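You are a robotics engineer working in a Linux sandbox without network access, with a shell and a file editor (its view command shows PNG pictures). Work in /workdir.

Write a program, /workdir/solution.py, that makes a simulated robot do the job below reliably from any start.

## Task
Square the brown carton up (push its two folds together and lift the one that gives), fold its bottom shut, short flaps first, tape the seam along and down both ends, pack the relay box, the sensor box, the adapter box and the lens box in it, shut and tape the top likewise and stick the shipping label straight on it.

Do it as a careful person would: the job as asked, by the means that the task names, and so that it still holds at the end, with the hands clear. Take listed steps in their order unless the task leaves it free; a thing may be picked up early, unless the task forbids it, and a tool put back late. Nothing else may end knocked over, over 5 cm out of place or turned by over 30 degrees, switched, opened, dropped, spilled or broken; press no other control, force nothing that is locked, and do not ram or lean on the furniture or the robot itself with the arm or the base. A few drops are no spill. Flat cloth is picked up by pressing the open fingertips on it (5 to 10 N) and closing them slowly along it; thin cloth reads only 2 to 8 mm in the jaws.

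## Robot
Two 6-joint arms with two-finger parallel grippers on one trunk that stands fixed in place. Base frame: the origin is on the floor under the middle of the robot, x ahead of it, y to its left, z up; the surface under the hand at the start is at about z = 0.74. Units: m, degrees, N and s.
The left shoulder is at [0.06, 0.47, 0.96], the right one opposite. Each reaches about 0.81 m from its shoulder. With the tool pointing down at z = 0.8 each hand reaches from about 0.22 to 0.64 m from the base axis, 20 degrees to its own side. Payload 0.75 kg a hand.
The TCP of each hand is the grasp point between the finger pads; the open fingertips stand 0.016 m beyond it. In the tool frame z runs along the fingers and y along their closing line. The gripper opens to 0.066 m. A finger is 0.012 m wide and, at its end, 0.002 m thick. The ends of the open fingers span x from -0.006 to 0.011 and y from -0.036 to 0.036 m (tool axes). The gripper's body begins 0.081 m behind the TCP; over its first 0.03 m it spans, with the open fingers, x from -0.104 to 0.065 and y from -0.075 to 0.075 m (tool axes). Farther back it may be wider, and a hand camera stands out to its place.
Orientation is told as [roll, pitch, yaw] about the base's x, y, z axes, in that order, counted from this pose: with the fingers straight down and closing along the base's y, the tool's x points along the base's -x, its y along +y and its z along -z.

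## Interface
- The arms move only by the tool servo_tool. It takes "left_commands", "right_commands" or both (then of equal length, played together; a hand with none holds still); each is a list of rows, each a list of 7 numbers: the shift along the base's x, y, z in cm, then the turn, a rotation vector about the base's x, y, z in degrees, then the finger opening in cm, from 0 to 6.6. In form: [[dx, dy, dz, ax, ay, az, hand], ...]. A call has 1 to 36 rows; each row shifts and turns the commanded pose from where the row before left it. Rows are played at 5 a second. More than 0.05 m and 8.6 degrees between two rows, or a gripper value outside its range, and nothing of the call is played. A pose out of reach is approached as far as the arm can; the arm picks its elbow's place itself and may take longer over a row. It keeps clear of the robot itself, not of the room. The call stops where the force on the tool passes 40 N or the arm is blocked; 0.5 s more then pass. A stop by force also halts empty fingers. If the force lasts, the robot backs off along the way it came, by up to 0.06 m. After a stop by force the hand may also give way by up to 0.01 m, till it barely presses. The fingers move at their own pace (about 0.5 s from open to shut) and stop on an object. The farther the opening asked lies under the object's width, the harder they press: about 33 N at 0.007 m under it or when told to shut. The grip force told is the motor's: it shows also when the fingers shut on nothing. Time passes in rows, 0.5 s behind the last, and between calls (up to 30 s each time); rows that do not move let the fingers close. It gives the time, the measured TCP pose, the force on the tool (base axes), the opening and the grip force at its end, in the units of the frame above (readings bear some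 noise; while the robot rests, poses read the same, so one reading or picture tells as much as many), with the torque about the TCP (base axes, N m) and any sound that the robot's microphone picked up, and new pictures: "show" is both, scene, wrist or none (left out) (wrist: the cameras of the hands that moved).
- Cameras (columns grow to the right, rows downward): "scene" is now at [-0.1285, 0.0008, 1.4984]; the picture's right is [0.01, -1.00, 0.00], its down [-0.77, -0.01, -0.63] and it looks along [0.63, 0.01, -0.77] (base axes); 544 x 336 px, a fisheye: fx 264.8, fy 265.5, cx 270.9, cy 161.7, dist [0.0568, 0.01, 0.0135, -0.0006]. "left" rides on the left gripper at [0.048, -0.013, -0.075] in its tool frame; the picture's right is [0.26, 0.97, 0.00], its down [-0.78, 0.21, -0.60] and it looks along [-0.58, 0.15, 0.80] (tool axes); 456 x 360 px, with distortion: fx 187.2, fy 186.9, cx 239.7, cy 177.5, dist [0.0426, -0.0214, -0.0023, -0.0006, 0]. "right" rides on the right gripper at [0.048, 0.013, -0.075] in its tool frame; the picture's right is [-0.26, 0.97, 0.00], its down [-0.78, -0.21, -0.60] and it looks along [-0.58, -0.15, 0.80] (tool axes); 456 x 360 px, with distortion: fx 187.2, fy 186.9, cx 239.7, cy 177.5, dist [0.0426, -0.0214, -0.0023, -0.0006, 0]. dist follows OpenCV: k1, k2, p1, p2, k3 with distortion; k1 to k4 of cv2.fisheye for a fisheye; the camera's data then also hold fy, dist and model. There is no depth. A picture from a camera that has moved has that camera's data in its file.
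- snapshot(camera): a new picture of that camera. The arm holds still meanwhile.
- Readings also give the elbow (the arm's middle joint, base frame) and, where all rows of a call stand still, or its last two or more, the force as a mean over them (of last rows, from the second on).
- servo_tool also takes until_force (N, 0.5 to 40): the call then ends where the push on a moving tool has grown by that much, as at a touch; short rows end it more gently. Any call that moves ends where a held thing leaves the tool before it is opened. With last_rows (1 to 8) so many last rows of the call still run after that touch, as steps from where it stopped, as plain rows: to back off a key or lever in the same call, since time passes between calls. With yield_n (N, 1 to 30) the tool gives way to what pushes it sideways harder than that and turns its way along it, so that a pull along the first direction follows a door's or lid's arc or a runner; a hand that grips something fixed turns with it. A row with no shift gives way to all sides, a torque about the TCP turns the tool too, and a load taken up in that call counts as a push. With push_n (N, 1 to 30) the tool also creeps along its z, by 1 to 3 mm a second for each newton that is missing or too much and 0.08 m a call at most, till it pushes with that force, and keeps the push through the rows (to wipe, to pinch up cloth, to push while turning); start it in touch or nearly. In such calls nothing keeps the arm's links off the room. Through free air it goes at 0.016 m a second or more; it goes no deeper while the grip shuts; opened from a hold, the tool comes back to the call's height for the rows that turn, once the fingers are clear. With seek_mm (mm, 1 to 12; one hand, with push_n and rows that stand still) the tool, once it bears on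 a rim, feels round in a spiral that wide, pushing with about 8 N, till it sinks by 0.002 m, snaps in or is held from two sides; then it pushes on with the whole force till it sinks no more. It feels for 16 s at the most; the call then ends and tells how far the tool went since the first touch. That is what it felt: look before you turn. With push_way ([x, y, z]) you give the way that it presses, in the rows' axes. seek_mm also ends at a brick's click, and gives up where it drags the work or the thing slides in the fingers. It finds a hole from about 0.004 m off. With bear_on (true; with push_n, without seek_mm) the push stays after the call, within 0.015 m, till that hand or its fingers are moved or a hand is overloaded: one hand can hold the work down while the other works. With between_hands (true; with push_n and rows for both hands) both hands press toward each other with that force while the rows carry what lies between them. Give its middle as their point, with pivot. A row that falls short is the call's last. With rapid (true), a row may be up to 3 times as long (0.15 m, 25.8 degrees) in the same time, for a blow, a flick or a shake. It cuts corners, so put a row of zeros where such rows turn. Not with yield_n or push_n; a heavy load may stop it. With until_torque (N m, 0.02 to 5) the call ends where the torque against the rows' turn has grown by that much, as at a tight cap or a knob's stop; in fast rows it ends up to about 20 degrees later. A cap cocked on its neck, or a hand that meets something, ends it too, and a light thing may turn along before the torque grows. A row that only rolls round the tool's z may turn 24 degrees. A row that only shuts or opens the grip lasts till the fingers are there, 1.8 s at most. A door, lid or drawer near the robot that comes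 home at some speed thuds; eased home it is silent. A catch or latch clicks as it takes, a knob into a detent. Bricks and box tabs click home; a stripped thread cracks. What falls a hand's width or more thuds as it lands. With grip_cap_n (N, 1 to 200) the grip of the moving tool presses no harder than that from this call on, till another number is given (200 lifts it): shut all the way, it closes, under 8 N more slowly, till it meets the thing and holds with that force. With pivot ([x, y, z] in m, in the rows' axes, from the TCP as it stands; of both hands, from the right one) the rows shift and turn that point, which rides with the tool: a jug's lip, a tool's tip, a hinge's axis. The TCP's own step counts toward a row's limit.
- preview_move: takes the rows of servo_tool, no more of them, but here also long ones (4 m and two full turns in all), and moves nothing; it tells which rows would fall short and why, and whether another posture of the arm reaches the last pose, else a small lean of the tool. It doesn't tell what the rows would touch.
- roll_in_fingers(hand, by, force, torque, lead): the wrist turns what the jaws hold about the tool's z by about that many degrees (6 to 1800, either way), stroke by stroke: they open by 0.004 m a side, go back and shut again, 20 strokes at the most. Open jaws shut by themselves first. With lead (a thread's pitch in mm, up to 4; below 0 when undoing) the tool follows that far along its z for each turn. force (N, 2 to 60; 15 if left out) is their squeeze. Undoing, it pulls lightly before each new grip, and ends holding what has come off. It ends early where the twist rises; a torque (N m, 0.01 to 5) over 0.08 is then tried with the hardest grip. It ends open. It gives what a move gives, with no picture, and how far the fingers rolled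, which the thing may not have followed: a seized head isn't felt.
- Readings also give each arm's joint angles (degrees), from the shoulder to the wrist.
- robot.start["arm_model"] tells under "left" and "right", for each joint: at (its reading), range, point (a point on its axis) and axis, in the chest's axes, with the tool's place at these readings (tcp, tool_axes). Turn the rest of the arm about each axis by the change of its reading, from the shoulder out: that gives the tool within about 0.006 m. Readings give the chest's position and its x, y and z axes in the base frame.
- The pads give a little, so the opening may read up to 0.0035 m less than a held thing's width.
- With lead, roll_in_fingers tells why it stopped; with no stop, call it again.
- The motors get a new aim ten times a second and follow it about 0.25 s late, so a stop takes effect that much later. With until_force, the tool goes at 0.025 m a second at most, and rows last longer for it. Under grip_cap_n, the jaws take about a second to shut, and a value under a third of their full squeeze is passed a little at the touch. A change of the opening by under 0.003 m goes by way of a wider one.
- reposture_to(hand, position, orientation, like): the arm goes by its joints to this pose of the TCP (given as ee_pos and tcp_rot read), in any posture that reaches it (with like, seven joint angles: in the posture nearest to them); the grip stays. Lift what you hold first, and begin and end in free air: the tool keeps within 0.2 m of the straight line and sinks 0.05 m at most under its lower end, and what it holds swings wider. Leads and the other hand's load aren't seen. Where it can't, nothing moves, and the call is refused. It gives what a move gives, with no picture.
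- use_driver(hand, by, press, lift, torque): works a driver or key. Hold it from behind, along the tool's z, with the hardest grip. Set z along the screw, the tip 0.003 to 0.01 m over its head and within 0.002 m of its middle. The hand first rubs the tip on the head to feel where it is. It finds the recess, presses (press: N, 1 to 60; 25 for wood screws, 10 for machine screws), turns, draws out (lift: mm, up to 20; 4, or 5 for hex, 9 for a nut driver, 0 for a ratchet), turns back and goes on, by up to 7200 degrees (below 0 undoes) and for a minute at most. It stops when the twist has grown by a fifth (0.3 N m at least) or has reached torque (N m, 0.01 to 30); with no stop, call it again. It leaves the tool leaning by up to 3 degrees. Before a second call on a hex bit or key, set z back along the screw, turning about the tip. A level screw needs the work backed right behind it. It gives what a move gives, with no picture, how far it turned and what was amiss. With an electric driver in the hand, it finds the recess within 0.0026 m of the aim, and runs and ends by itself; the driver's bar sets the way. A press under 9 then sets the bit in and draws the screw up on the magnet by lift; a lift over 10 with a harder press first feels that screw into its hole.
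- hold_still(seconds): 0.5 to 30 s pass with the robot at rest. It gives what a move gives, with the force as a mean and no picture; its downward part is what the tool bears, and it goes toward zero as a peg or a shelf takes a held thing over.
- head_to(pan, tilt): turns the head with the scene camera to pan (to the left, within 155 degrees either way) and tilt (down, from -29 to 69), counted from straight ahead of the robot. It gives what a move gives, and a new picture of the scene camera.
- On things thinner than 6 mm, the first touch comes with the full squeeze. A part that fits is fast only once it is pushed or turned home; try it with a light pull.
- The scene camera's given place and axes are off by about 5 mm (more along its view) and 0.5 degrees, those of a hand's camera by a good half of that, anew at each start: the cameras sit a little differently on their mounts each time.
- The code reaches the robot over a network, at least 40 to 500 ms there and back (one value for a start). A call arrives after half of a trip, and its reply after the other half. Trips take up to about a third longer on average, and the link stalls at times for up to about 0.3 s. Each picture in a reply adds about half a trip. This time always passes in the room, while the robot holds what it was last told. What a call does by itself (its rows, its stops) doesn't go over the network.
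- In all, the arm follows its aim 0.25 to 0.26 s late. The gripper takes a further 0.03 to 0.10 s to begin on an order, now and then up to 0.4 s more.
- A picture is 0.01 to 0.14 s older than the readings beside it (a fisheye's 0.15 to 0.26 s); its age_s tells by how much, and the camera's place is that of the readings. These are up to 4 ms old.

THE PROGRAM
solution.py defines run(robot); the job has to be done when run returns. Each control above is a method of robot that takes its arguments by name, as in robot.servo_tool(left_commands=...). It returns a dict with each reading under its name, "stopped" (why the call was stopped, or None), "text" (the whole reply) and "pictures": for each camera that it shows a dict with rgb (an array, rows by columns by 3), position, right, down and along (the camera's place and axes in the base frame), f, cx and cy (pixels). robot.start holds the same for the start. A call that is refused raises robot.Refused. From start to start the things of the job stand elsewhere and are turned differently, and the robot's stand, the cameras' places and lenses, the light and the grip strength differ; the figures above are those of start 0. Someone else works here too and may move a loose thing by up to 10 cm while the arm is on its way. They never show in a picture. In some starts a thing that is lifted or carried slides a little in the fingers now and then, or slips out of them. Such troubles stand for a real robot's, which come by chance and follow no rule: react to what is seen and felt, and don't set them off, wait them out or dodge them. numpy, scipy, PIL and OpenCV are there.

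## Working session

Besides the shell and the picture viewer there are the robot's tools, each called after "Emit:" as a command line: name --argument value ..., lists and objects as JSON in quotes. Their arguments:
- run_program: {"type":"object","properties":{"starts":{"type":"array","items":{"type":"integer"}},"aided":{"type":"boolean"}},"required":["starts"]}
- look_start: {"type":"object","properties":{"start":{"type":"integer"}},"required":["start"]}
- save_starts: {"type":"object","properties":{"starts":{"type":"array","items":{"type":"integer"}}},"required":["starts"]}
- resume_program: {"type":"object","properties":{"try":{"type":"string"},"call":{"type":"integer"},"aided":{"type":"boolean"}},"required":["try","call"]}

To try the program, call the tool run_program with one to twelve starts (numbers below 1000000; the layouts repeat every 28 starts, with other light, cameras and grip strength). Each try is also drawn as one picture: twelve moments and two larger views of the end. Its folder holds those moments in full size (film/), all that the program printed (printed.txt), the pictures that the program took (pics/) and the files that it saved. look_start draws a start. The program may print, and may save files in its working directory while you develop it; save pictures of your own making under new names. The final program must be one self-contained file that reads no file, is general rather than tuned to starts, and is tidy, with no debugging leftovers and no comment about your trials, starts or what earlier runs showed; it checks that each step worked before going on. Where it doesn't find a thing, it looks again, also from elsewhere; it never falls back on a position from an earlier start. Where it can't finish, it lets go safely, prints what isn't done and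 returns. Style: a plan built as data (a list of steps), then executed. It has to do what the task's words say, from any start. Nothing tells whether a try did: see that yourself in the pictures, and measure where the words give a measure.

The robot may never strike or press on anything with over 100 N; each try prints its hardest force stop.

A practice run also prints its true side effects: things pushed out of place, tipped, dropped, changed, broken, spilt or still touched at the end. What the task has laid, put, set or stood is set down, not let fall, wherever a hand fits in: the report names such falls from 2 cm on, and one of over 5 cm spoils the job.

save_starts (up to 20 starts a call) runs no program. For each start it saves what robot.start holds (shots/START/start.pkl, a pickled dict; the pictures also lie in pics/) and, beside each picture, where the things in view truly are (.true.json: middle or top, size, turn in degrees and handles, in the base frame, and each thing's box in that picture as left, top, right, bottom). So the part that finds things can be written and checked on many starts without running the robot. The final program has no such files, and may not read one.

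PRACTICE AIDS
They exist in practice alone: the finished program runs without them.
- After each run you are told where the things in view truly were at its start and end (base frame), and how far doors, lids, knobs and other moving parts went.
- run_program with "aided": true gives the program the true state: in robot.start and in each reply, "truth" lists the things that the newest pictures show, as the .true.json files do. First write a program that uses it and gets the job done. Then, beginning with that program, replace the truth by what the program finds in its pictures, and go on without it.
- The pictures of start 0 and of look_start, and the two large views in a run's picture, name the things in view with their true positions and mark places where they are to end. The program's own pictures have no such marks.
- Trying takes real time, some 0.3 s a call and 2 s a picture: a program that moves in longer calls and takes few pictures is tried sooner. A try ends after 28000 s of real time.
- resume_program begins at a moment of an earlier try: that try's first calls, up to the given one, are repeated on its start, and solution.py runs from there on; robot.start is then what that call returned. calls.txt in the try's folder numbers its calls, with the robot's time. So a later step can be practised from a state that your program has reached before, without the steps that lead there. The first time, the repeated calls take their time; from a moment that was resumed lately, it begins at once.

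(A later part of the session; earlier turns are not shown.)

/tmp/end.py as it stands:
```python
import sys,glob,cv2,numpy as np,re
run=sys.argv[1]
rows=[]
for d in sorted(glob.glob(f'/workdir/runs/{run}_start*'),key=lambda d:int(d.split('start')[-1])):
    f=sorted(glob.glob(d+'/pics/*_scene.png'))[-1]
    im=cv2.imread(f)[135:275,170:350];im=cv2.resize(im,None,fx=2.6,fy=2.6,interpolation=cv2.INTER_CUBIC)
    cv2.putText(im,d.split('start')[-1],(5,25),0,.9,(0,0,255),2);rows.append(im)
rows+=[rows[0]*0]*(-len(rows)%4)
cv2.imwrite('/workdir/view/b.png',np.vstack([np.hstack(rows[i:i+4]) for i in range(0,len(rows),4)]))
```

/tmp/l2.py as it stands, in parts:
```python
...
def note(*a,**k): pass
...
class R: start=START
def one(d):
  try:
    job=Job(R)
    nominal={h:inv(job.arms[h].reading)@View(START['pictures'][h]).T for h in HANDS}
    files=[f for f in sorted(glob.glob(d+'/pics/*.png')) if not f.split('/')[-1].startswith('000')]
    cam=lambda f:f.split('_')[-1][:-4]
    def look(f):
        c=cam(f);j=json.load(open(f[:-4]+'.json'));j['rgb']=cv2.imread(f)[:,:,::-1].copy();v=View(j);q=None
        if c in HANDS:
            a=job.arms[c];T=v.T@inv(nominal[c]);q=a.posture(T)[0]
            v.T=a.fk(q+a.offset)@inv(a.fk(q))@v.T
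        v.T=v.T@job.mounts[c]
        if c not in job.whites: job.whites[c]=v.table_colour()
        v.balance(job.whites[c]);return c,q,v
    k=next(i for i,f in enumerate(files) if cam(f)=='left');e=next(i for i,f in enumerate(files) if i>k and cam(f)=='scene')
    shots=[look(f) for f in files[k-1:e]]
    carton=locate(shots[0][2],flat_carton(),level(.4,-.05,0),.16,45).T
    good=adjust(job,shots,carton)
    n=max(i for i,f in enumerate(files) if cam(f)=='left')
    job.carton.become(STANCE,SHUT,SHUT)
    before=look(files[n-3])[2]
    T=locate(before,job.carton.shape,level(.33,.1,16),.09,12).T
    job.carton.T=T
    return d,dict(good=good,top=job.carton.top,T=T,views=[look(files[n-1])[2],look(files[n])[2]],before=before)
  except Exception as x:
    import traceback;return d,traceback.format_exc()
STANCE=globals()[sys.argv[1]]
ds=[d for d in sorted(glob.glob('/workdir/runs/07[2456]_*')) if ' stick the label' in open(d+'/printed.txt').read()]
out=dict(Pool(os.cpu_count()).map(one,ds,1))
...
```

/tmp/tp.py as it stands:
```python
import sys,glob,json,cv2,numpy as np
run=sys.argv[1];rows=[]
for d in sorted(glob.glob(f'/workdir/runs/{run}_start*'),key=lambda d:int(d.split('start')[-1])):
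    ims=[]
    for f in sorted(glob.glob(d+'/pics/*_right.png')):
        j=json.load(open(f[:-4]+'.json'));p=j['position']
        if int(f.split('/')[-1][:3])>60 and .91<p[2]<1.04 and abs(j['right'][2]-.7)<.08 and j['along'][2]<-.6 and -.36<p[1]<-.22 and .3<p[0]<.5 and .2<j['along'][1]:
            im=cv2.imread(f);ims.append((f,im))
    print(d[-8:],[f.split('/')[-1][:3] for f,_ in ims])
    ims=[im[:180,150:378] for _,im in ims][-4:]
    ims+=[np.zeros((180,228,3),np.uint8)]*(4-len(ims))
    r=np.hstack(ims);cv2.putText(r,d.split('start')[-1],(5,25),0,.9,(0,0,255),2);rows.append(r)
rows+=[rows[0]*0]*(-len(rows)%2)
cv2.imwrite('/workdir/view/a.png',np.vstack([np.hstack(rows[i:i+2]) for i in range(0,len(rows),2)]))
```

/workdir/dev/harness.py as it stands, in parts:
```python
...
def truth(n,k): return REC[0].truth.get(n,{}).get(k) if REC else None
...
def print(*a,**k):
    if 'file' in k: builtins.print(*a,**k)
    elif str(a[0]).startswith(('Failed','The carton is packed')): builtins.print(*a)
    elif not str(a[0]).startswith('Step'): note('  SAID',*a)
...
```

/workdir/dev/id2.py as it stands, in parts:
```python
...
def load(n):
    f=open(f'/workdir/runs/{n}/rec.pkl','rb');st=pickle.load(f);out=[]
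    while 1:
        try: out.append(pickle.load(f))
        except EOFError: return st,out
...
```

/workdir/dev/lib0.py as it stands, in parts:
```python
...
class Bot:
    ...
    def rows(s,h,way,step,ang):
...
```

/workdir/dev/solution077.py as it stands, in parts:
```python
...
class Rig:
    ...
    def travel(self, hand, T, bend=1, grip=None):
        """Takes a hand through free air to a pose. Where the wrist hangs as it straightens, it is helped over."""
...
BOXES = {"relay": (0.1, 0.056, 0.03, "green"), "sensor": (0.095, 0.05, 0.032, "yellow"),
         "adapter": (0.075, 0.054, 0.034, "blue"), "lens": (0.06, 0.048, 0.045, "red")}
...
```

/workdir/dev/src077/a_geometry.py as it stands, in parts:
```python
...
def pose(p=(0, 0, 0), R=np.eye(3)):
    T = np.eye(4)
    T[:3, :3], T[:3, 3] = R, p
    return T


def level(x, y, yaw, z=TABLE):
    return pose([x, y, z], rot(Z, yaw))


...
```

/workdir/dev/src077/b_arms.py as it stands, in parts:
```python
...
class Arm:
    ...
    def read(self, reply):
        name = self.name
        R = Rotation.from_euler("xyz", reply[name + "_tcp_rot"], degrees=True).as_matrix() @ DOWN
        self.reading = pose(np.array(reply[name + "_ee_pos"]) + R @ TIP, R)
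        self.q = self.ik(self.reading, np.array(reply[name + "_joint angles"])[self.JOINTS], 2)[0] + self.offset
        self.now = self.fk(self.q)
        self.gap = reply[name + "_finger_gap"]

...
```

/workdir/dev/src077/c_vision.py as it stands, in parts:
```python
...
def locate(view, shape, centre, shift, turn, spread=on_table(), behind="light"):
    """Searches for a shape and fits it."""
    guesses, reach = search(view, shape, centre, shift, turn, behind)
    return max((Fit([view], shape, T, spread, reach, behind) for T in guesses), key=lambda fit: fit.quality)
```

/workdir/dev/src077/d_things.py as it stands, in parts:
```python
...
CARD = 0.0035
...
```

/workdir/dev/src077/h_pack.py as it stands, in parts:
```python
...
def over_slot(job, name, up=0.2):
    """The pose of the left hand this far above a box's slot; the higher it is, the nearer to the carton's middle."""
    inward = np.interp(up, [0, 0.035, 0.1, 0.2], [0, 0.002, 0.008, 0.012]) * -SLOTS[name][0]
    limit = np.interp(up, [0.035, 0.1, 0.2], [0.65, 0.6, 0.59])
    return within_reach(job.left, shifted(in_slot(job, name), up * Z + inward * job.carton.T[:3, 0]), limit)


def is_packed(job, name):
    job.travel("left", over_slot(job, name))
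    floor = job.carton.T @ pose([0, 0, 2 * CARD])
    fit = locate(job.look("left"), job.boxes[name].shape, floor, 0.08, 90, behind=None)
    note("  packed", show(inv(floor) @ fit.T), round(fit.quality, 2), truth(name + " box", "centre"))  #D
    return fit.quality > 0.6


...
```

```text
truly, at the start (base frame, m): brown carton middle [0.41, 0.03, 0.742], turned -90.0 degrees; relay box middle [0.47, 0.22, 0.755], turned 3.0 degrees; brown carton inside top [0.365, 0.03, 0.818], turned -90.0 degrees; sensor box middle [0.335, 0.22, 0.756], turned -2.0 degrees; adapter box middle [0.605, 0.08, 0.757], turned -86.0 degrees; lens box middle [0.595, 0.21, 0.762], turned -5.0 degrees; shipping label middle [0.635, -0.115, 0.815], turned -90.0 degrees; brown carton back bottom flap middle [0.321, -0.12, 0.751], turned to 0.0 degrees (shut 90.0, open 0.0); brown carton back wall middle [0.41, -0.12, 0.751], turned to 178.0 degrees (shut 90.0, open 0.0); brown carton front bottom flap middle [0.321, 0.03, 0.742], turned to 0.0 degrees (shut 90.0, open 0.0); brown carton left bottom flap middle [0.325, 0.06, 0.748], turned to 0.0 degrees (shut 90.0, open 0.0); brown carton left wall middle [0.41, 0.06, 0.748], turned to 2.0 degrees (shut 90.0, open 0.0); brown carton back top flap middle [0.499, -0.12, 0.751], turned to 0.0 degrees (shut 90.0, open 0.0); brown carton front top flap middle [0.499, 0.03, 0.742], turned to 0.0 degrees (shut 90.0, open 0.0); brown carton left top flap middle [0.495, 0.06, 0.748], turned to 0.0 degrees (shut 90.0, open 0.0); red tape gun middle [0.459, -0.313, 0.769], turned 5.0 degrees
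truly, at the end (base frame, m): brown carton middle [0.406, 0.105, 0.792], turned -73.0 degrees; shipping label middle [0.313, 0.057, 0.845], turned 16.0 degrees; brown carton right top flap middle [0.352, 0.02, 0.839], turned to 90.0 degrees (shut 90.0, open 0.0); brown carton right wall middle [0.362, -0.017, 0.792], turned to 92.1 degrees (shut 90.0, open 0.0); brown carton back top flap middle [0.293, 0.077, 0.843], turned to 90.3 degrees (shut 90.0, open 0.0); brown carton front top flap middle [0.369, 0.094, 0.843], turned to 90.3 degrees (shut 90.0, open 0.0); brown carton back wall middle [0.257, 0.066, 0.792], turned to 87.9 degrees (shut 90.0, open 0.0); brown carton left top flap middle [0.31, 0.151, 0.839], turned to 90.0 degrees (shut 90.0, open 0.0); brown carton left wall middle [0.3, 0.188, 0.792], turned to 92.1 degrees (shut 90.0, open 0.0); red tape gun middle [0.458, -0.316, 0.769], turned 5.0 degrees; label feeder middle [0.661, -0.115, 0.777], turned -90.0 degrees
truly, parts that move: brown carton back bottom flap turns from 90 (shut) to 0 (open) degrees: 0 at the start, 0 to 90.3 on the way, 90 at the end; brown carton back wall turns from 90 (shut) to 0 (open) degrees: 178 at the start, 45 to 178 on the way, 87.9 at the end; brown carton front bottom flap turns from 90 (shut) to 0 (open) degrees: 0 at the start, 0 to 90.3 on the way, 90 at the end; brown carton left bottom flap turns from 90 (shut) to 0 (open) degrees: 0 at the start, 0 to 135.9 on the way, 89.7 at the end; brown carton left wall turns from 90 (shut) to 0 (open) degrees: 2 at the start, 2 to 135 on the way, 92.1 at the end; brown carton back top flap turns from 90 (shut) to 0 (open) degrees: 0 at the start, -59.8 to 90.3 on the way, 90.3 at the end; brown carton front top flap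 turns from 90 (shut) to 0 (open) degrees: 0 at the start, -62.4 to 90.3 on the way, 90.3 at the end; brown carton left top flap turns from 90 (shut) to 0 (open) degrees: 0 at the start, 0 to 118 on the way, 90 at the end
Step 1: calibrate the arms and cameras.
Step 2: find the things.
Step 3: make room for the carton.
Step 4: square the carton up.
Step 5: stand it bottom up.
Step 6: fold the short bottom flaps.
Step 7: fold the long bottom flaps.
Step 8: tape the bottom seam from one end.
Step 9: turn the carton a quarter round.
Step 10: turn it another quarter.
Step 11: tape the bottom seam from the other end.
Step 12: turn the carton upright.
Step 13: spread the long top flaps.
Step 14: pack the relay box.
Step 15: pack the sensor box.
Step 16: draw the lens box near.
Step 17: pack the adapter box.
Step 18: pack the lens box.
Step 19: set the carton straight.
Step 20: fold the short top flaps.
Step 21: fold the long top flaps.
Step 22: tape the top seam from one end.
Step 23: turn the carton a quarter round.
Step 24: turn it another quarter.
Step 25: tape the top seam from the other end.
Step 26: make room for the label.
Step 27: take the label.
Step 28: stick the label on.
Step 29: look at the label.
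Step 30: clear the hands.
The carton is packed, taped and labelled.

start 195: the program ran to its end; ended at 919 s after 423 calls; force stops 0; side effects: none; picture: runs/078_start195/film.png
truly, at the start (base frame, m): brown carton middle [0.41, 0.03, 0.742], turned -90.0 degrees; relay box middle [0.47, 0.22, 0.755], turned 3.0 degrees; brown carton inside top [0.365, 0.03, 0.818], turned -90.0 degrees; sensor box middle [0.335, 0.22, 0.756], turned -2.0 degrees; adapter box middle [0.605, 0.08, 0.757], turned -86.0 degrees; lens box middle [0.595, 0.21, 0.762], turned -5.0 degrees; shipping label middle [0.635, -0.115, 0.815], turned -90.0 degrees; brown carton back bottom flap middle [0.321, -0.12, 0.751], turned to 0.0 degrees (shut 90.0, open 0.0); brown carton back wall middle [0.41, -0.12, 0.751], turned to 178.0 degrees (shut 90.0, open 0.0); brown carton front bottom flap middle [0.321, 0.03, 0.742], turned to 0.0 degrees (shut 90.0, open 0.0); brown carton back top flap middle [0.499, -0.12, 0.751], turned to 0.0 degrees (shut 90.0, open 0.0); brown carton left bottom flap middle [0.325, 0.06, 0.748], turned to 0.0 degrees (shut 90.0, open 0.0); brown carton left wall middle [0.41, 0.06, 0.748], turned to 2.0 degrees (shut 90.0, open 0.0); red tape gun middle [0.459, -0.313, 0.769], turned 5.0 degrees; brown carton front top flap middle [0.499, 0.03, 0.742], turned to 0.0 degrees (shut 90.0, open 0.0); brown carton left top flap middle [0.495, 0.06, 0.748], turned to 0.0 degrees (shut 90.0, open 0.0)
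truly, at the end (base frame, m): brown carton middle [0.412, 0.108, 0.792], turned -71.0 degrees; shipping label middle [0.318, 0.059, 0.845], turned 19.0 degrees; brown carton right top flap middle [0.363, 0.021, 0.839], turned to 90.0 degrees (shut 90.0, open 0.0); brown carton right wall middle [0.374, -0.015, 0.792], turned to 92.0 degrees (shut 90.0, open 0.0); brown carton back top flap middle [0.302, 0.075, 0.843], turned to 90.3 degrees (shut 90.0, open 0.0); brown carton front top flap middle [0.376, 0.096, 0.843], turned to 90.3 degrees (shut 90.0, open 0.0); brown carton back wall middle [0.266, 0.063, 0.792], turned to 88.0 degrees (shut 90.0, open 0.0); brown carton left top flap middle [0.315, 0.15, 0.839], turned to 90.0 degrees (shut 90.0, open 0.0); brown carton left wall middle [0.304, 0.187, 0.792], turned to 92.0 degrees (shut 90.0, open 0.0); red tape gun middle [0.458, -0.316, 0.769], turned 4.0 degrees; label feeder middle [0.661, -0.115, 0.777], turned -90.0 degrees
truly, parts that move: brown carton back bottom flap turns from 90 (shut) to 0 (open) degrees: 0 at the start, -0.4 to 90.3 on the way, 90 at the end; brown carton back wall turns from 90 (shut) to 0 (open) degrees: 178 at the start, 45 to 178 on the way, 88 at the end; brown carton front bottom flap turns from 90 (shut) to 0 (open) degrees: 0 at the start, 0 to 90.3 on the way, 90 at the end; brown carton back top flap turns from 90 (shut) to 0 (open) degrees: 0 at the start, -57.8 to 90.3 on the way, 90.3 at the end; brown carton left bottom flap turns from 90 (shut) to 0 (open) degrees: 0 at the start, 0 to 135.6 on the way, 89.7 at the end; brown carton left wall turns from 90 (shut) to 0 (open) degrees: 2 at the start, 2 to 135 on the way, 92 at the end; brown carton front top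 flap turns from 90 (shut) to 0 (open) degrees: 0 at the start, -61.8 to 90.3 on the way, 90.3 at the end; brown carton left top flap turns from 90 (shut) to 0 (open) degrees: 0 at the start, 0 to 120.9 on the way, 90 at the end
Step 1: calibrate the arms and cameras.
Step 2: find the things.
Step 3: make room for the carton.
Step 4: square the carton up.
Step 5: stand it bottom up.
Step 6: fold the short bottom flaps.
Step 7: fold the long bottom flaps.
Step 8: tape the bottom seam from one end.
Step 9: turn the carton a quarter round.
Step 10: turn it another quarter.
Step 11: tape the bottom seam from the other end.
Step 12: turn the carton upright.
Step 13: spread the long top flaps.
Step 14: pack the relay box.
Step 15: pack the sensor box.
Step 16: draw the lens box near.
Step 17: pack the adapter box.
Step 18: pack the lens box.
Step 19: set the carton straight.
Step 20: fold the short top flaps.
Step 21: fold the long top flaps.
Step 22: tape the top seam from one end.
Step 23: turn the carton a quarter round.
Step 24: turn it another quarter.
Step 25: tape the top seam from the other end.
Step 26: make room for the label.
Step 27: take the label.
Step 28: stick the label on.
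Step 29: look at the label.
Step 30: clear the hands.
The carton is packed, taped and labelled.
```

```bash
cd /workdir && python3 /tmp/end.py 078 && python3 /tmp/tp.py 078 && cat src/h_pack.py | sed -n '/^def pack/,$p' | head -90; sed -n 225,275p runs/078_start193/calls.txt | tr '\n' ';'; ls runs/078_start193/pics/2[2-7]*.png | xargs -n1 basename | tr '\n' ' '
```

```text
start170 ['156', '216', '368', '425']
start171 ['157', '215', '359', '416']
start172 ['155', '270', '414', '471']
start187 ['161', '220', '366', '424']
start188 ['156', '216', '370', '428']
start189 ['161', '221', '367', '425']
start190 ['171', '229', '380', '437']
start191 ['161', '220', '379', '437']
start192 ['161', '221', '367', '424']
start193 ['157', '217', '372', '430']
start194 ['156', '215', '366', '424']
start195 ['159', '219', '365', '423']
def pack(job, name):
    """Takes a box up with the left hand and sets it down in its slot."""
    if has_box(job, name):
        set_box_down(job, name)
    elif name not in job.taken_at or not is_packed(job, name):
        take_box(job, name)
        set_box_down(job, name)
    expect(is_packed(job, name), f"the {name} box is not in the carton")
    job.things.remove(job.boxes[name])


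225 567.9 s snapshot;226 568.8 s snapshot;227 575.0 s servo_tool;228 576.2 s servo_tool;229 576.5 s snapshot;230 577.0 s snapshot;231 581.6 s servo_tool;232 583.9 s servo_tool;233 584.3 s snapshot;234 592.6 s servo_tool;235 592.9 s snapshot;236 599.6 s servo_tool;237 603.4 s servo_tool;238 604.4 s servo_tool;239 604.7 s snapshot;240 605.7 s snapshot;241 611.9 s servo_tool;242 613.2 s servo_tool;243 613.5 s snapshot;244 614.0 s snapshot;245 622.3 s servo_tool;246 622.7 s snapshot;247 623.2 s snapshot;248 624.0 s snapshot;249 630.8 s servo_tool;250 632.0 s servo_tool;251 632.4 s snapshot;252 632.9 s snapshot;253 640.8 s servo_tool;254 641.1 s snapshot;255 641.6 s snapshot;256 644.1 s servo_tool;257 645.3 s servo_tool;258 645.6 s snapshot;259 646.1 s snapshot;260 649.6 s servo_tool;261 651.9 s servo_tool;262 652.2 s snapshot;263 660.7 s servo_tool;264 661.0 s snapshot;265 667.9 s servo_tool;266 671.7 s servo_tool;267 672.8 s servo_tool;268 673.1 s snapshot;269 673.9 s snapshot;270 678.9 s servo_tool;271 680.1 s servo_tool;272 680.5 s snapshot;273 681.1 s snapshot;274 684.6 s servo_tool;275 686.8 s servo_tool;220_scene.png 226_scene.png 229_scene.png 234_scene.png 235_scene.png 238_scene.png 239_left.png 242_scene.png 244_scene.png 248_left.png 251_left.png 253_left.png 254_scene.png 257_scene.png 258_left.png 261_scene.png 263_scene.png 267_left.png 268_scene.png 271_scene.png 272_left.png 274_scene.png 275_left.png 276_scene.png 279_scene.png 
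```

View /workdir/view/b.png

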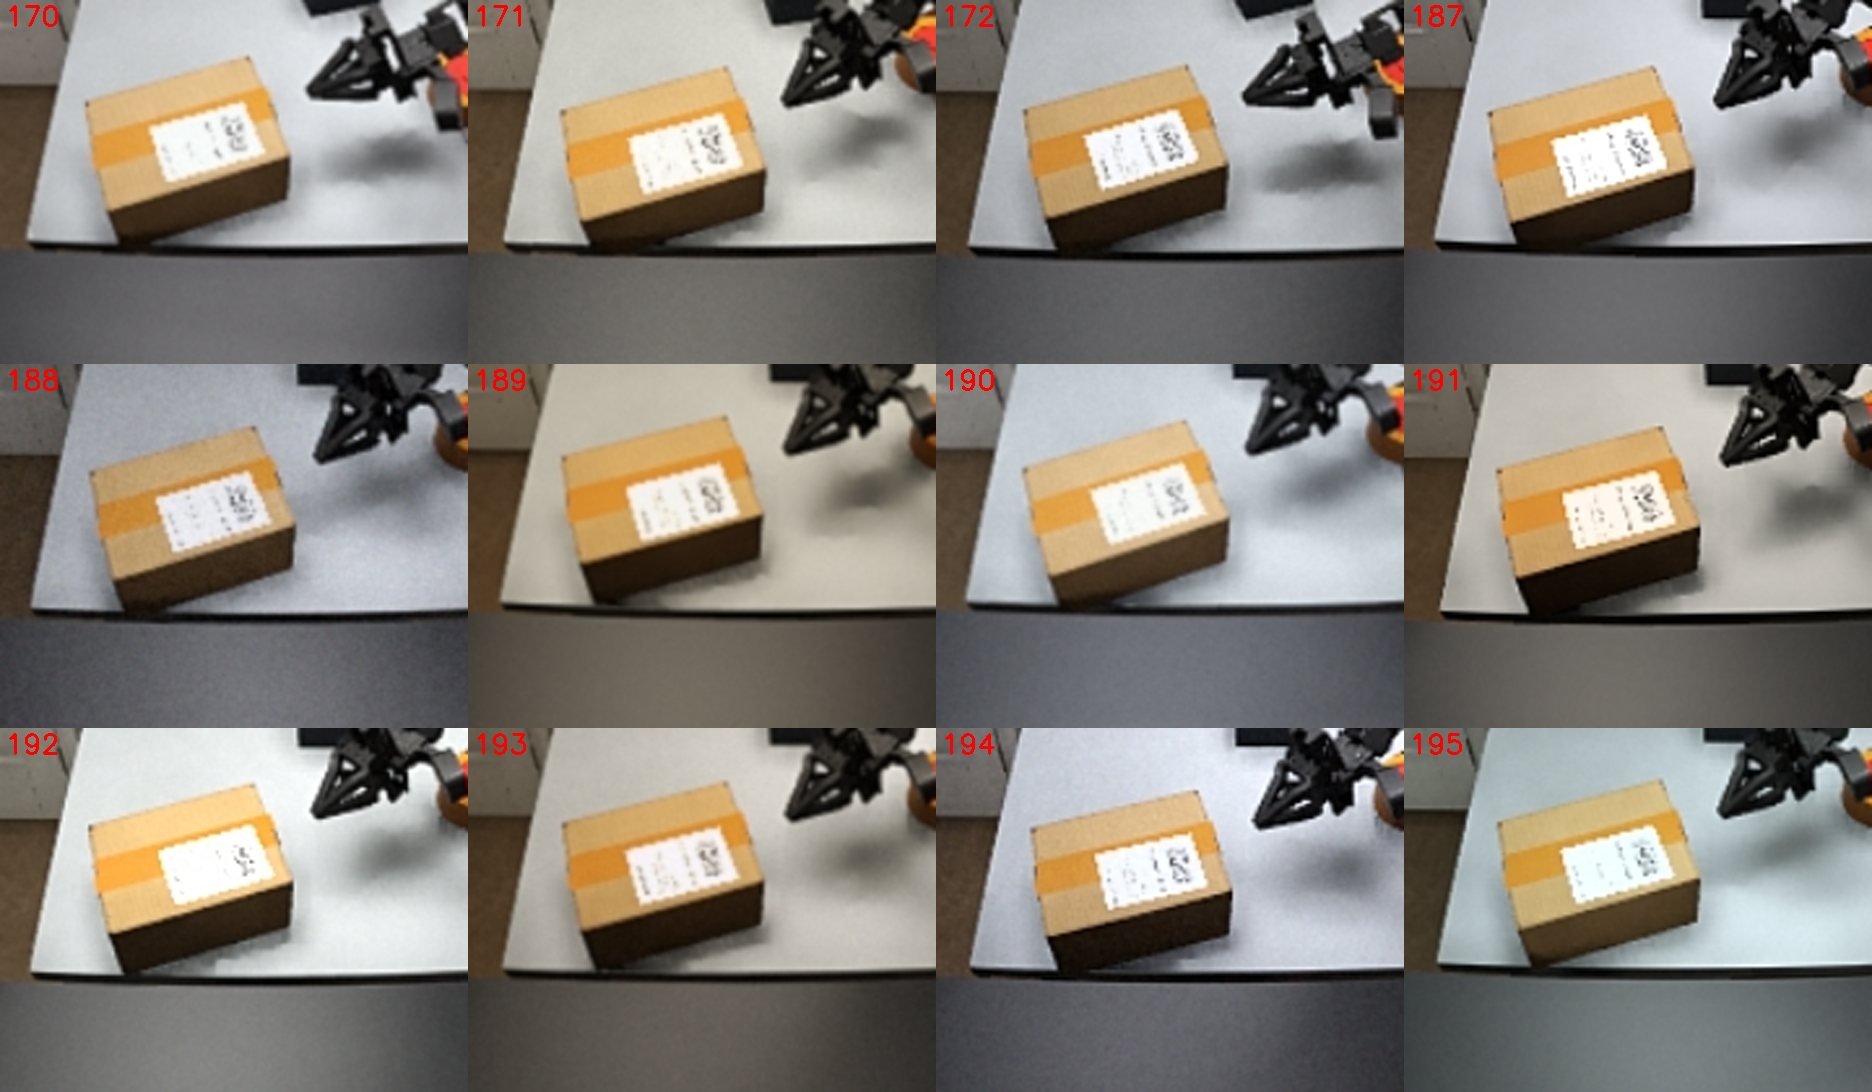

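View /workdir/view/a.png

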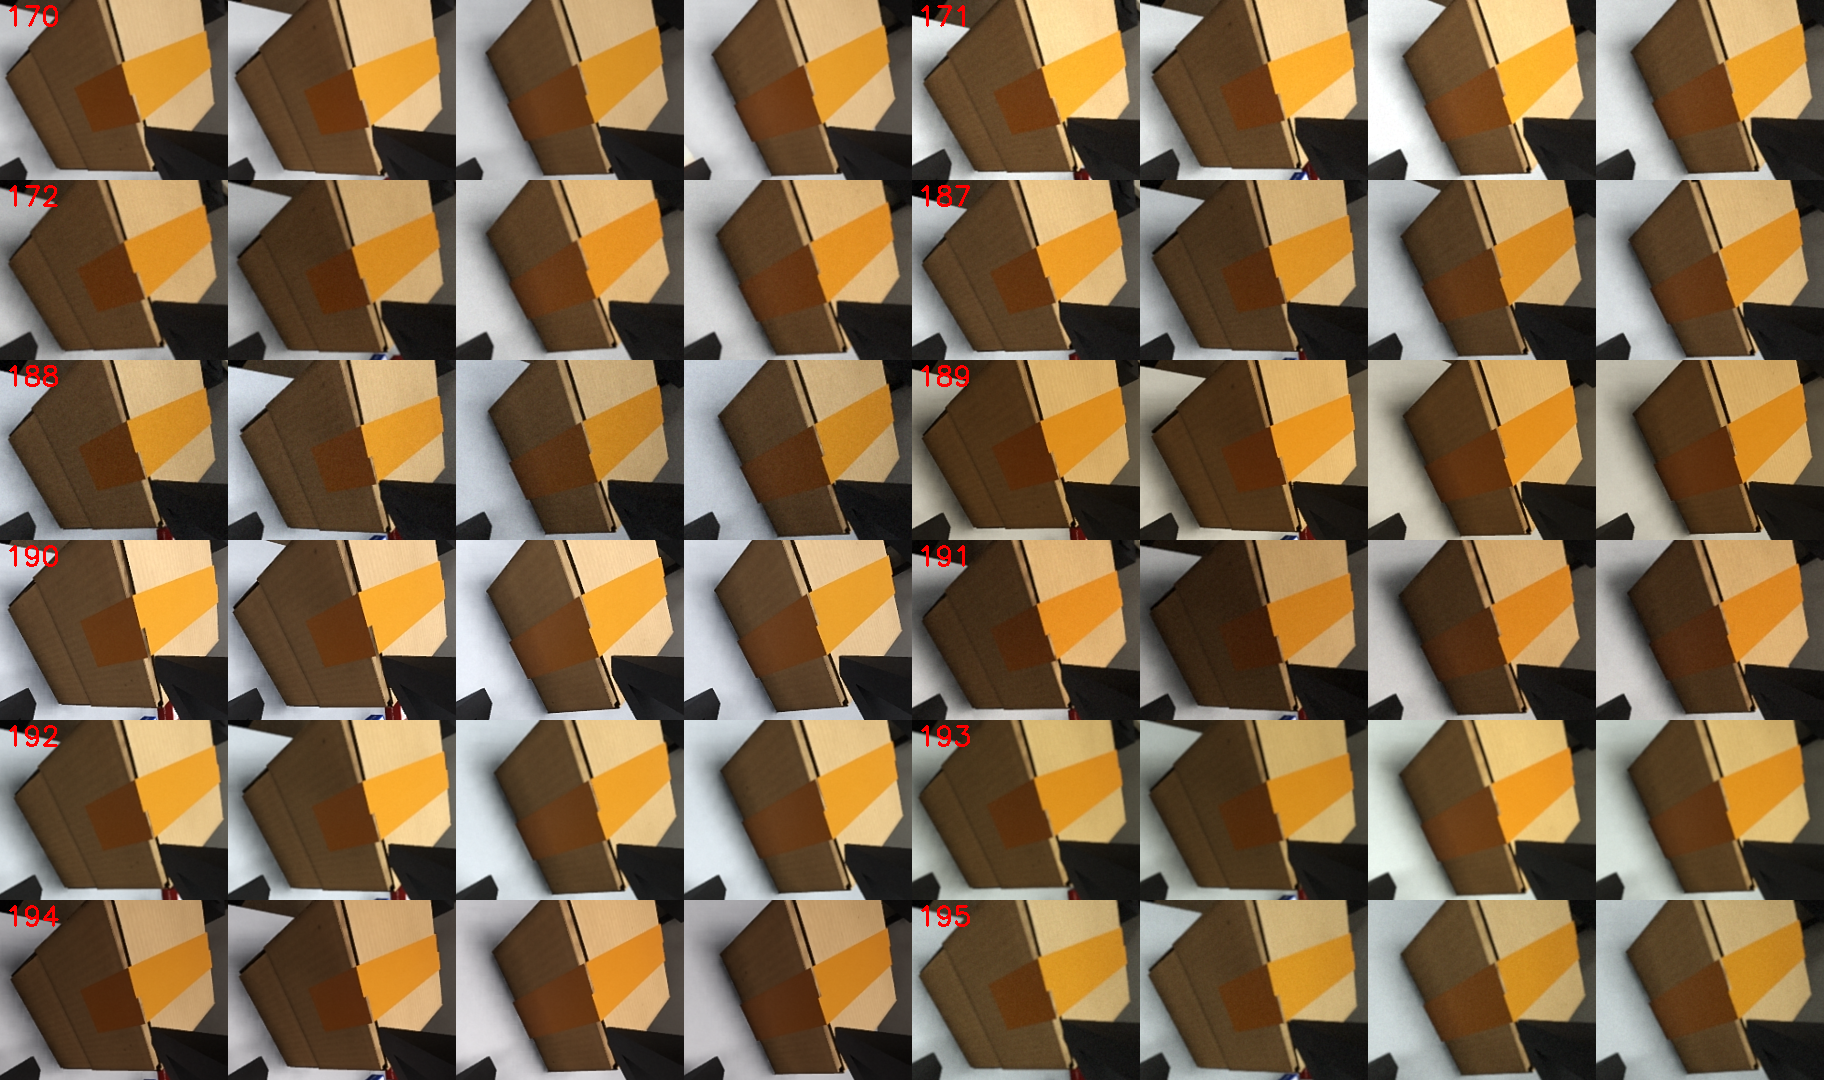

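```bash
cd /workdir && cat > /tmp/pk.py <<'E'
import sys,glob,json,cv2,numpy as np
run=sys.argv[1];rows=[]
for d in sorted(glob.glob(f'/workdir/runs/{run}_start*'),key=lambda d:int(d.split('start')[-1])):
    L=sorted(glob.glob(d+'/pics/*_left.png'))
    im=cv2.imread(L[-2]);cv2.putText(im,d.split('start')[-1]+' '+L[-2].split('/')[-1][:3],(5,25),0,.9,(0,0,255),2);rows.append(im)
rows+=[rows[0]*0]*(-len(rows)%4)
cv2.imwrite('/workdir/view/b.png',np.vstack([np.hstack(rows[i:i+4]) for i in range(0,len(rows),4)]))
E
python3 /tmp/pk.py 078; P=runs/078_start193/pics; python3 dev/mont.py view/a.png 4 0.8 $P/244_scene.png $P/248_left.png $P/251_left.png $P/253_left.png $(ls runs/078_start191/pics/2[5-8]*.png | sed -n '3,10p') $(ls runs/078_start190/pics/1[2-4]*.png | head -8); sed -n '/^def is_packed/,/^def pack/p' src/h_pack.py
```

```text
def is_packed(job, name):
    job.travel("left", over_slot(job, name))
    floor = job.carton.T @ pose([0, 0, 2 * CARD])
    fit = locate(job.look("left"), job.boxes[name].shape, floor, 0.08, 90, behind=None)
    note("  packed", show(inv(floor) @ fit.T), round(fit.quality, 2), truth(name + " box", "centre"))  #D
    return fit.quality > 0.6


def set_box_down(job, name):
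    def down(up, step=0.03):
        return leg(step, left=over_slot(job, name, up))

    job.find(job.carton)
    job.approach(job.carton, lambda _: job.travel("left", over_slot(job, name)))
    in_hand(job, name)  #D
    expect(has_box(job, name), f"the {name} box has slipped out")
    job.go(down(0.1), down(0.035), down(0.001, 0.008))
    expect(reached(job, 0.012, "left"), f"the {name} box does not go down in its slot")
    job.left.carry()
    job.go(leg(rows=3, left_grip=BOXES[name][1] + 0.006), down(0.035, 0.015), down(0.1), down(0.2))


def pack(job, name):
```

View /workdir/view/b.png

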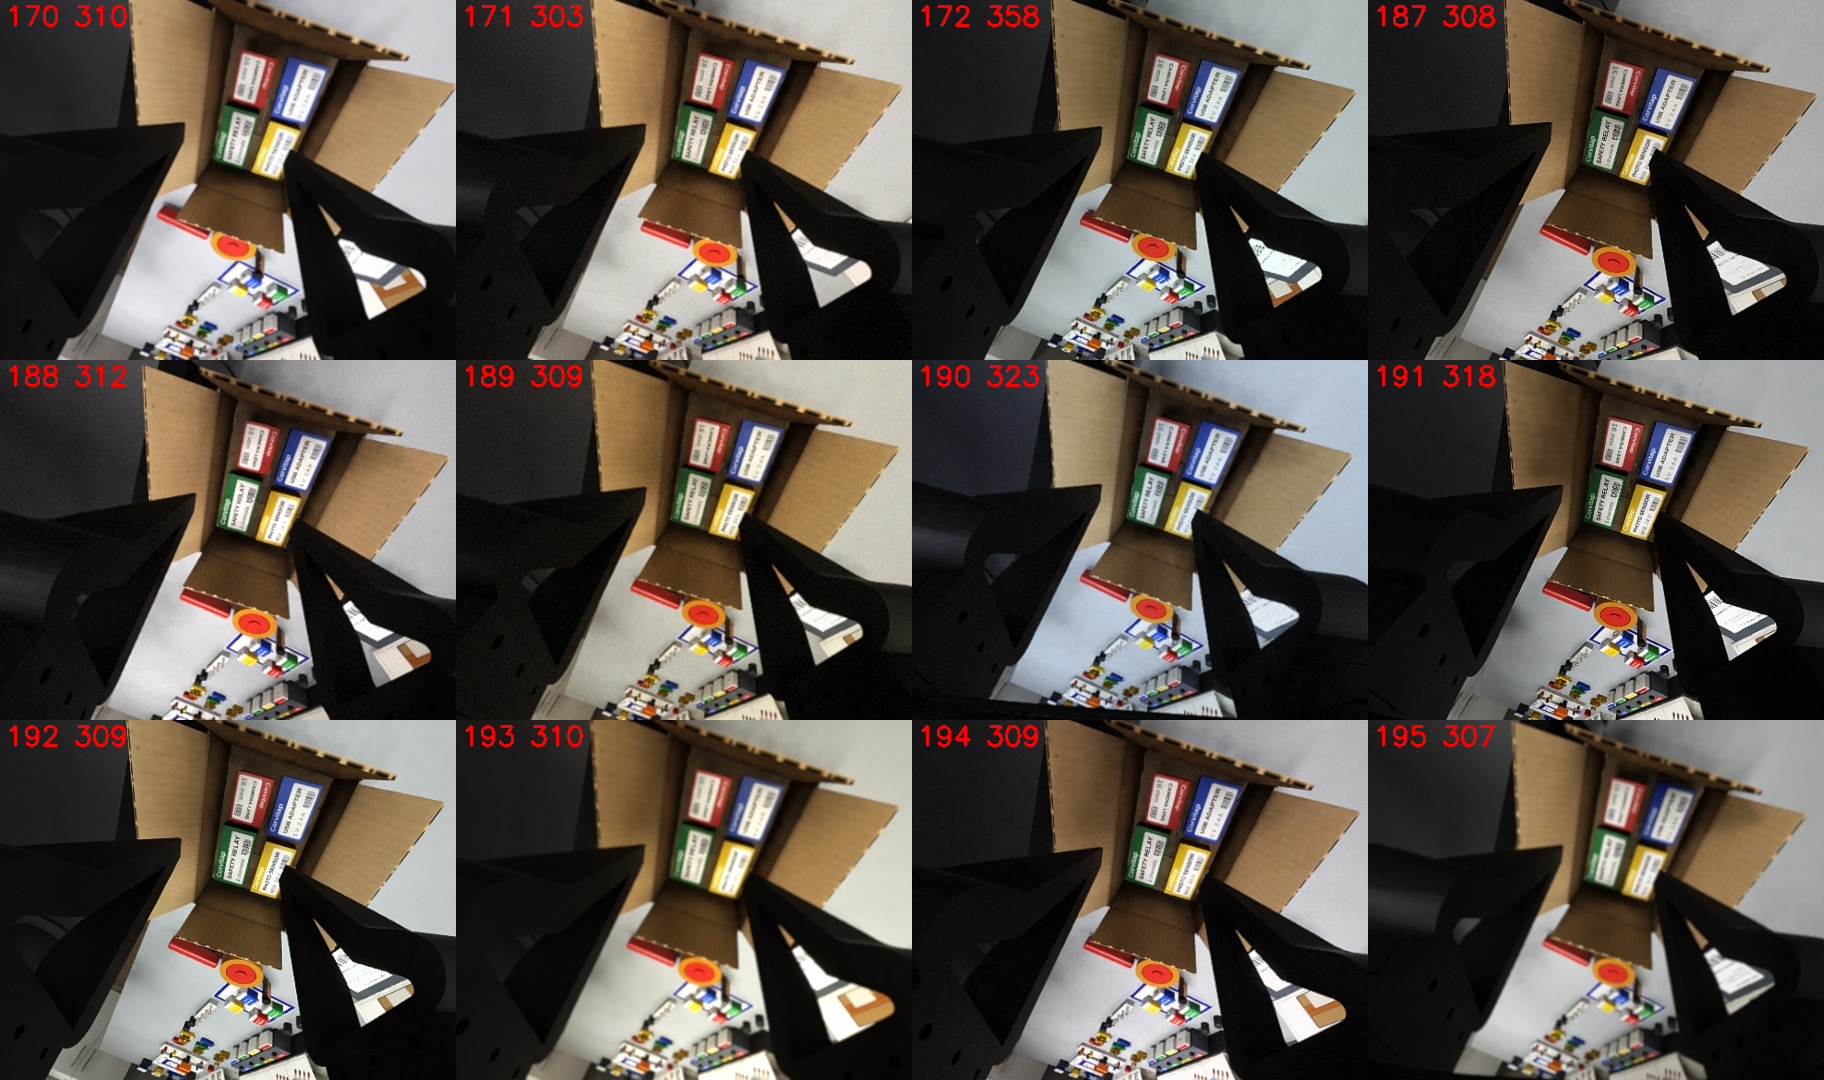

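View /workdir/view/a.png

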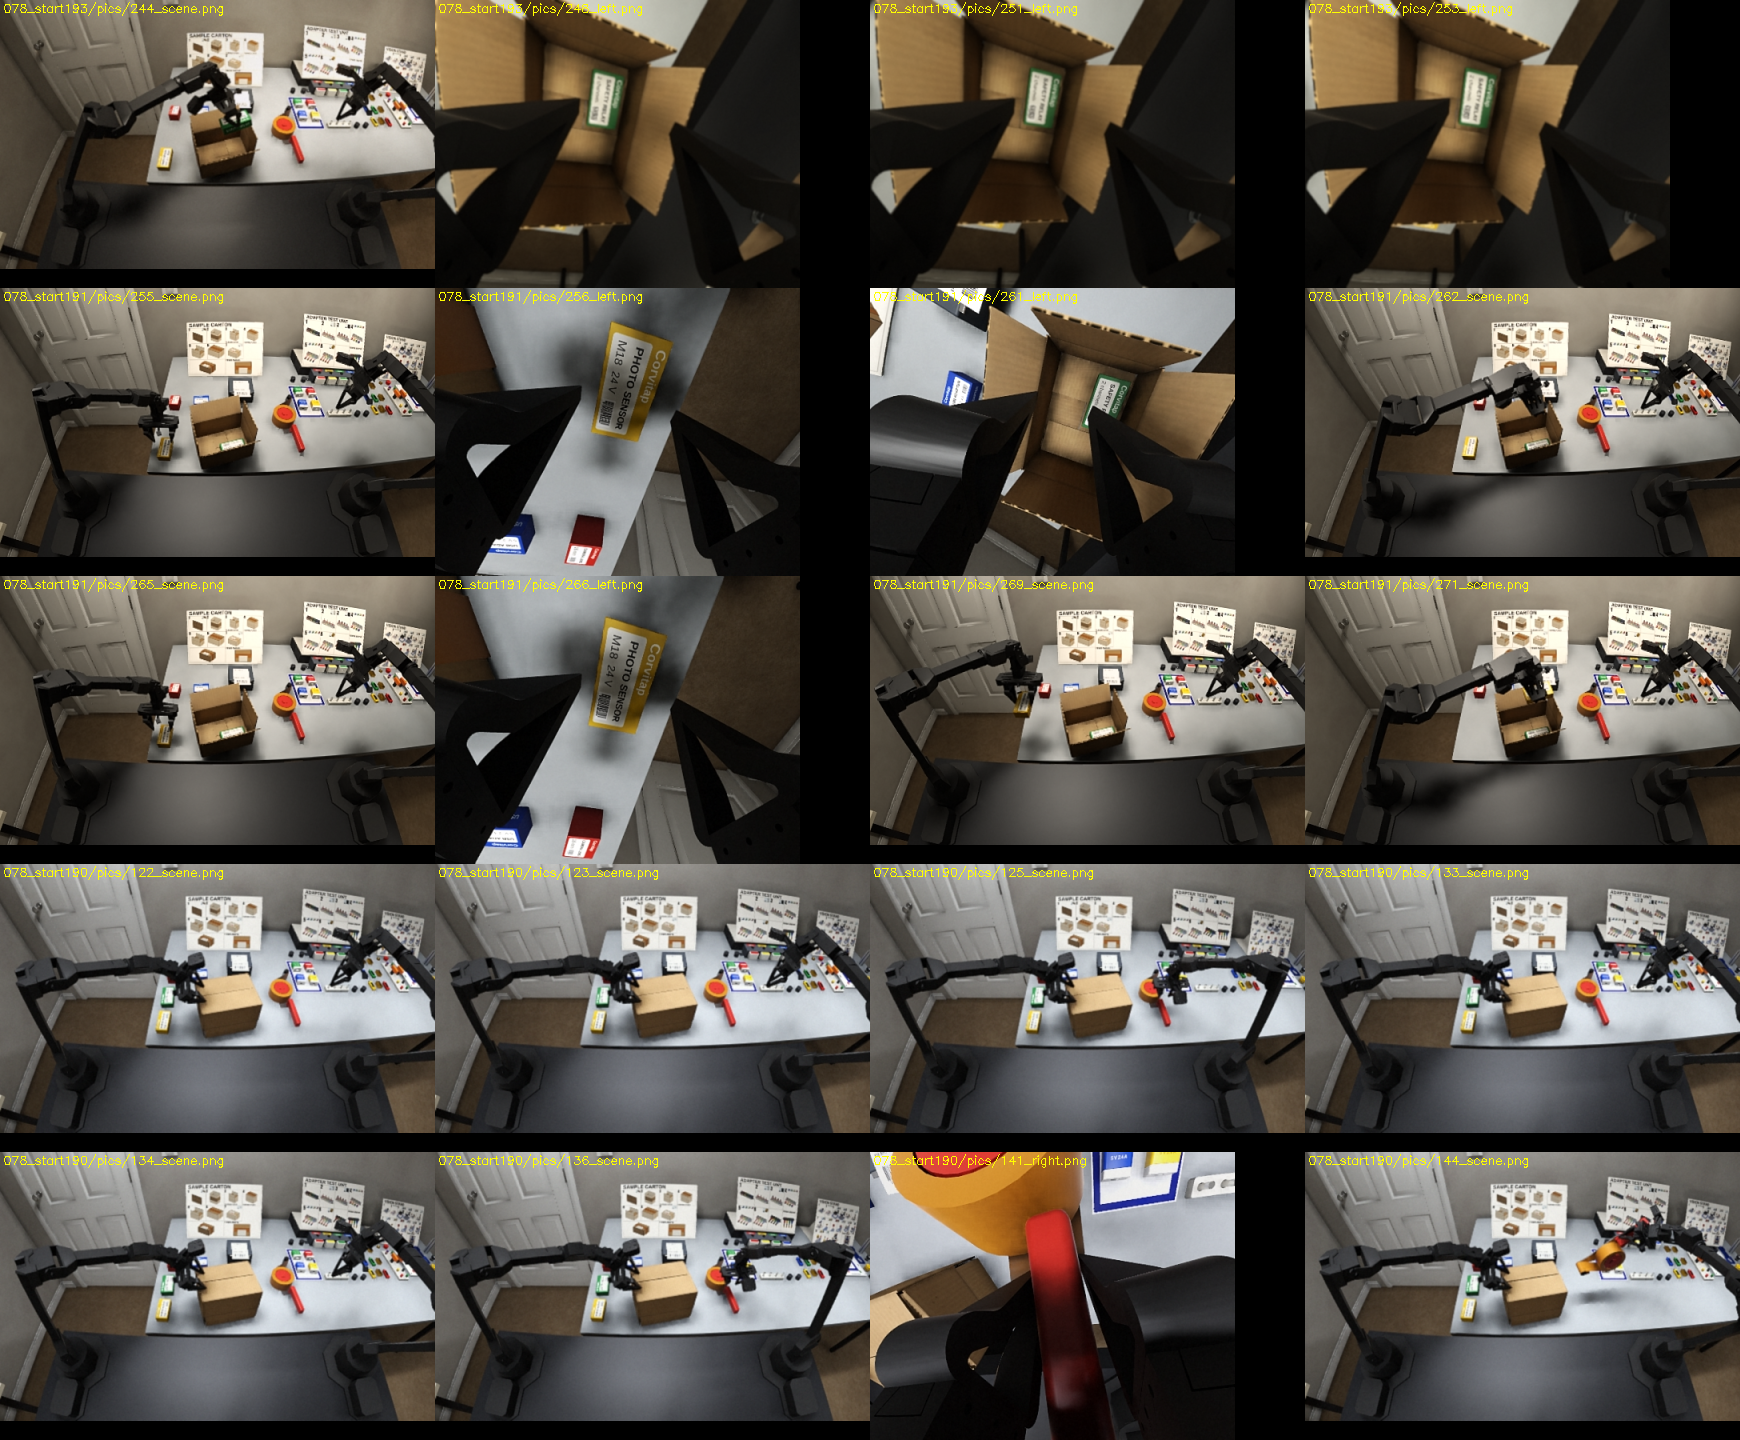

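```bash
cd /workdir && python3 - <<'E'
s=open('/tmp/l2.py').read()
a=s.index("    n=max(i for i,f");b=s.index("  except Exception")
s=s[:a]+'''    out=[];floor=level(.355,-.02,14)@pose([0,0,2*CARD])
    for f in files[e:]:
        if cam(f)!='left': continue
        p=json.load(open(f[:-4]+'.json'))['position']
        if abs(p[0]-.355)<.12 and abs(p[1]+.02)<.12 and p[2]>1.0 and 220<int(f.split('/')[-1][:3])<365:
            v=look(f)[2]
            out.append(f.split('/')[-1][:3]+' '+' '.join('%s %.2f'%(n[:3],locate(v,job.boxes[n].shape,floor,.08,90,behind=None).quality) for n in ('relay','sensor','adapter','lens')))
    return d,' | '.join(out)
'''+s[b:s.index("STANCE=glob")]+'''
ds=[g for n in ('078_start193','078_start195','078_start191','078_start170','076_start124','076_start141') for g in glob.glob('/workdir/runs/'+n)]
for d,o in Pool(2).imap(one,ds): print(d[-8:],o,flush=True)
'''
open('/tmp/l5.py','w').write(s)
E
timeout 75 python3 /tmp/l5.py; grep -h " packed " runs/0[5-7]*/log.txt | awk '{print $7}' | sort -n | head -14 | tr '\n' ' '
```

```text
start193 248 rel 0.54 sen 0.38 ada 0.00 len 0.00 | 251 rel 0.63 sen 0.50 ada 0.00 len 0.00 | 253 rel 0.75 sen 0.49 ada 0.00 len 0.00 | 267 rel 0.70 sen 1.00 ada 0.00 len 0.00 | 296 rel 0.84 sen 0.83 ada 0.87 len 0.00 | 310 rel 0.43 sen 0.79 ada 0.94 len 1.00
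start195 250 rel 0.78 sen 0.41 ada 0.00 len 0.00 | 264 rel 0.91 sen 1.00 ada 0.00 len 0.00 | 293 rel 0.89 sen 0.83 ada 0.86 len 0.00 | 307 rel 0.48 sen 0.79 ada 0.84 len 0.99
start191 251 rel 0.94 sen 0.27 ada 0.00 len 0.00 | 261 rel 0.93 sen 0.21 ada 0.00 len 0.00 | 275 rel 0.86 sen 1.00 ada 0.00 len 0.00 | 304 rel 0.80 sen 0.77 ada 0.87 len 0.00 | 318 rel 0.67 sen 0.80 ada 0.79 len 1.00
start170 247 rel 0.85 sen 0.23 ada 0.00 len 0.00 | 261 rel 0.89 sen 1.00 ada 0.00 len 0.00 | 296 rel 0.81 sen 0.81 ada 0.91 len 0.00 | 310 rel 0.70 sen 0.78 ada 0.90 len 0.99
start124 262 rel 0.86 sen 0.38 ada 0.00 len 0.00 | 278 rel 0.71 sen 1.00 ada 0.00 len 0.00 | 313 rel 0.72 sen 0.80 ada 0.98 len 0.03 | 332 rel 0.56 sen 0.80 ada 0.94 len 1.00
start141 245 rel 0.98 sen 0.31 ada 0.00 len 0.00 | 259 rel 0.86 sen 1.00 ada 0.00 len 0.03 | 288 rel 0.79 sen 0.80 ada 0.91 len 0.01 | 302 rel 0.62 sen 0.78 ada 0.93 len 1.00
0.0 0.0 0.39 0.41 0.46 0.75 0.75 0.78 0.78 0.79 0.79 0.8 0.8 0.81 
```

```bash
cd /workdir && grep -H -B3 -E " packed .*\) 0\.(0|39|41|46) " runs/0[5-7]*/log.txt | cut -c1-200 | grep -E "packed|TROUBLE|==|pack the"; grep -n "^BOXES" -A3 src/*.py
```

```text
runs/051_start20/log.txt-#290 TROUBLE stopped in row 7 (left hand): the held thing left the tool
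runs/051_start20/log.txt:#294   packed (39.7 21.8 0.0 y-19.1) 0.0 [0.347, 0.188, 0.762]
runs/054_start60/log.txt-#225 TROUBLE stopped in row 7 (left hand): the held thing left the tool
runs/054_start60/log.txt:#229   packed (-30.8 -41.9 0.0 y90.3) 0.46 [0.358, 0.23, 0.756]
runs/054_start60/log.txt:#240   packed (-30.9 -42.0 0.0 y-90.0) 0.39 [0.367, 0.216, 0.756]
runs/072_start105/log.txt-#217 TROUBLE stopped in row 1 (left hand): the held thing left the tool
runs/072_start105/log.txt:#220   packed (88.6 12.0 0.0 y13.3) 0.0 None
runs/075_start110/log.txt:#230   packed (-30.0 -39.6 0.0 y90.0) 0.41 None
src/d_things.py:11:BOXES = {"relay": (0.1, 0.056, 0.03, "green"), "sensor": (0.095, 0.05, 0.032, "yellow"),
src/d_things.py-12-         "adapter": (0.075, 0.054, 0.034, "blue"), "lens": (0.06, 0.048, 0.045, "red")}
src/d_things.py-13-
src/d_things.py-14-
```

```bash
cd /workdir && python3 - <<'E'
p='src/h_pack.py';s=open(p).read()
old='''def is_packed(job, name):
    job.travel("left", over_slot(job, name))
'''
assert s.count(old)==1
s=s.replace(old,'''def is_packed(job, name):
    """Looks into the carton for a box. A yellow one has to show more clearly, as lit card is of nearly its colour."""
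    job.travel("left", over_slot(job, name))
''')
old='''truth(name + " box", "centre"))  #D
    return fit.quality > 0.6
'''
assert s.count(old)==1
s=s.replace(old,'''truth(name + " box", "centre"))  #D
    return fit.quality > (0.7 if BOXES[name][3] == "yellow" else 0.4)
''');open(p,'w').write(s)
E
sh dev/make.sh final; diff solution.py dev/solution077.py; awk 'length>120' solution.py | wc -l; grep -c "#D\|note(" solution.py; python3 -c "import solution as s; print([b[3] for b in s.BOXES.values()])"; cp solution.py dev/solution079.py; cp -r src dev/src079; ls runs | grep -E "start(19[67]|20[1-9]|21[0-3])$"
```

```text
1893d1892
<     """Looks into the carton for a box. A yellow one has to show more clearly, as lit card is of nearly its colour."""
1897c1896
<     return fit.quality > (0.7 if BOXES[name][3] == "yellow" else 0.4)
---
>     return fit.quality > 0.6
0
0
['green', 'yellow', 'blue', 'red']
```

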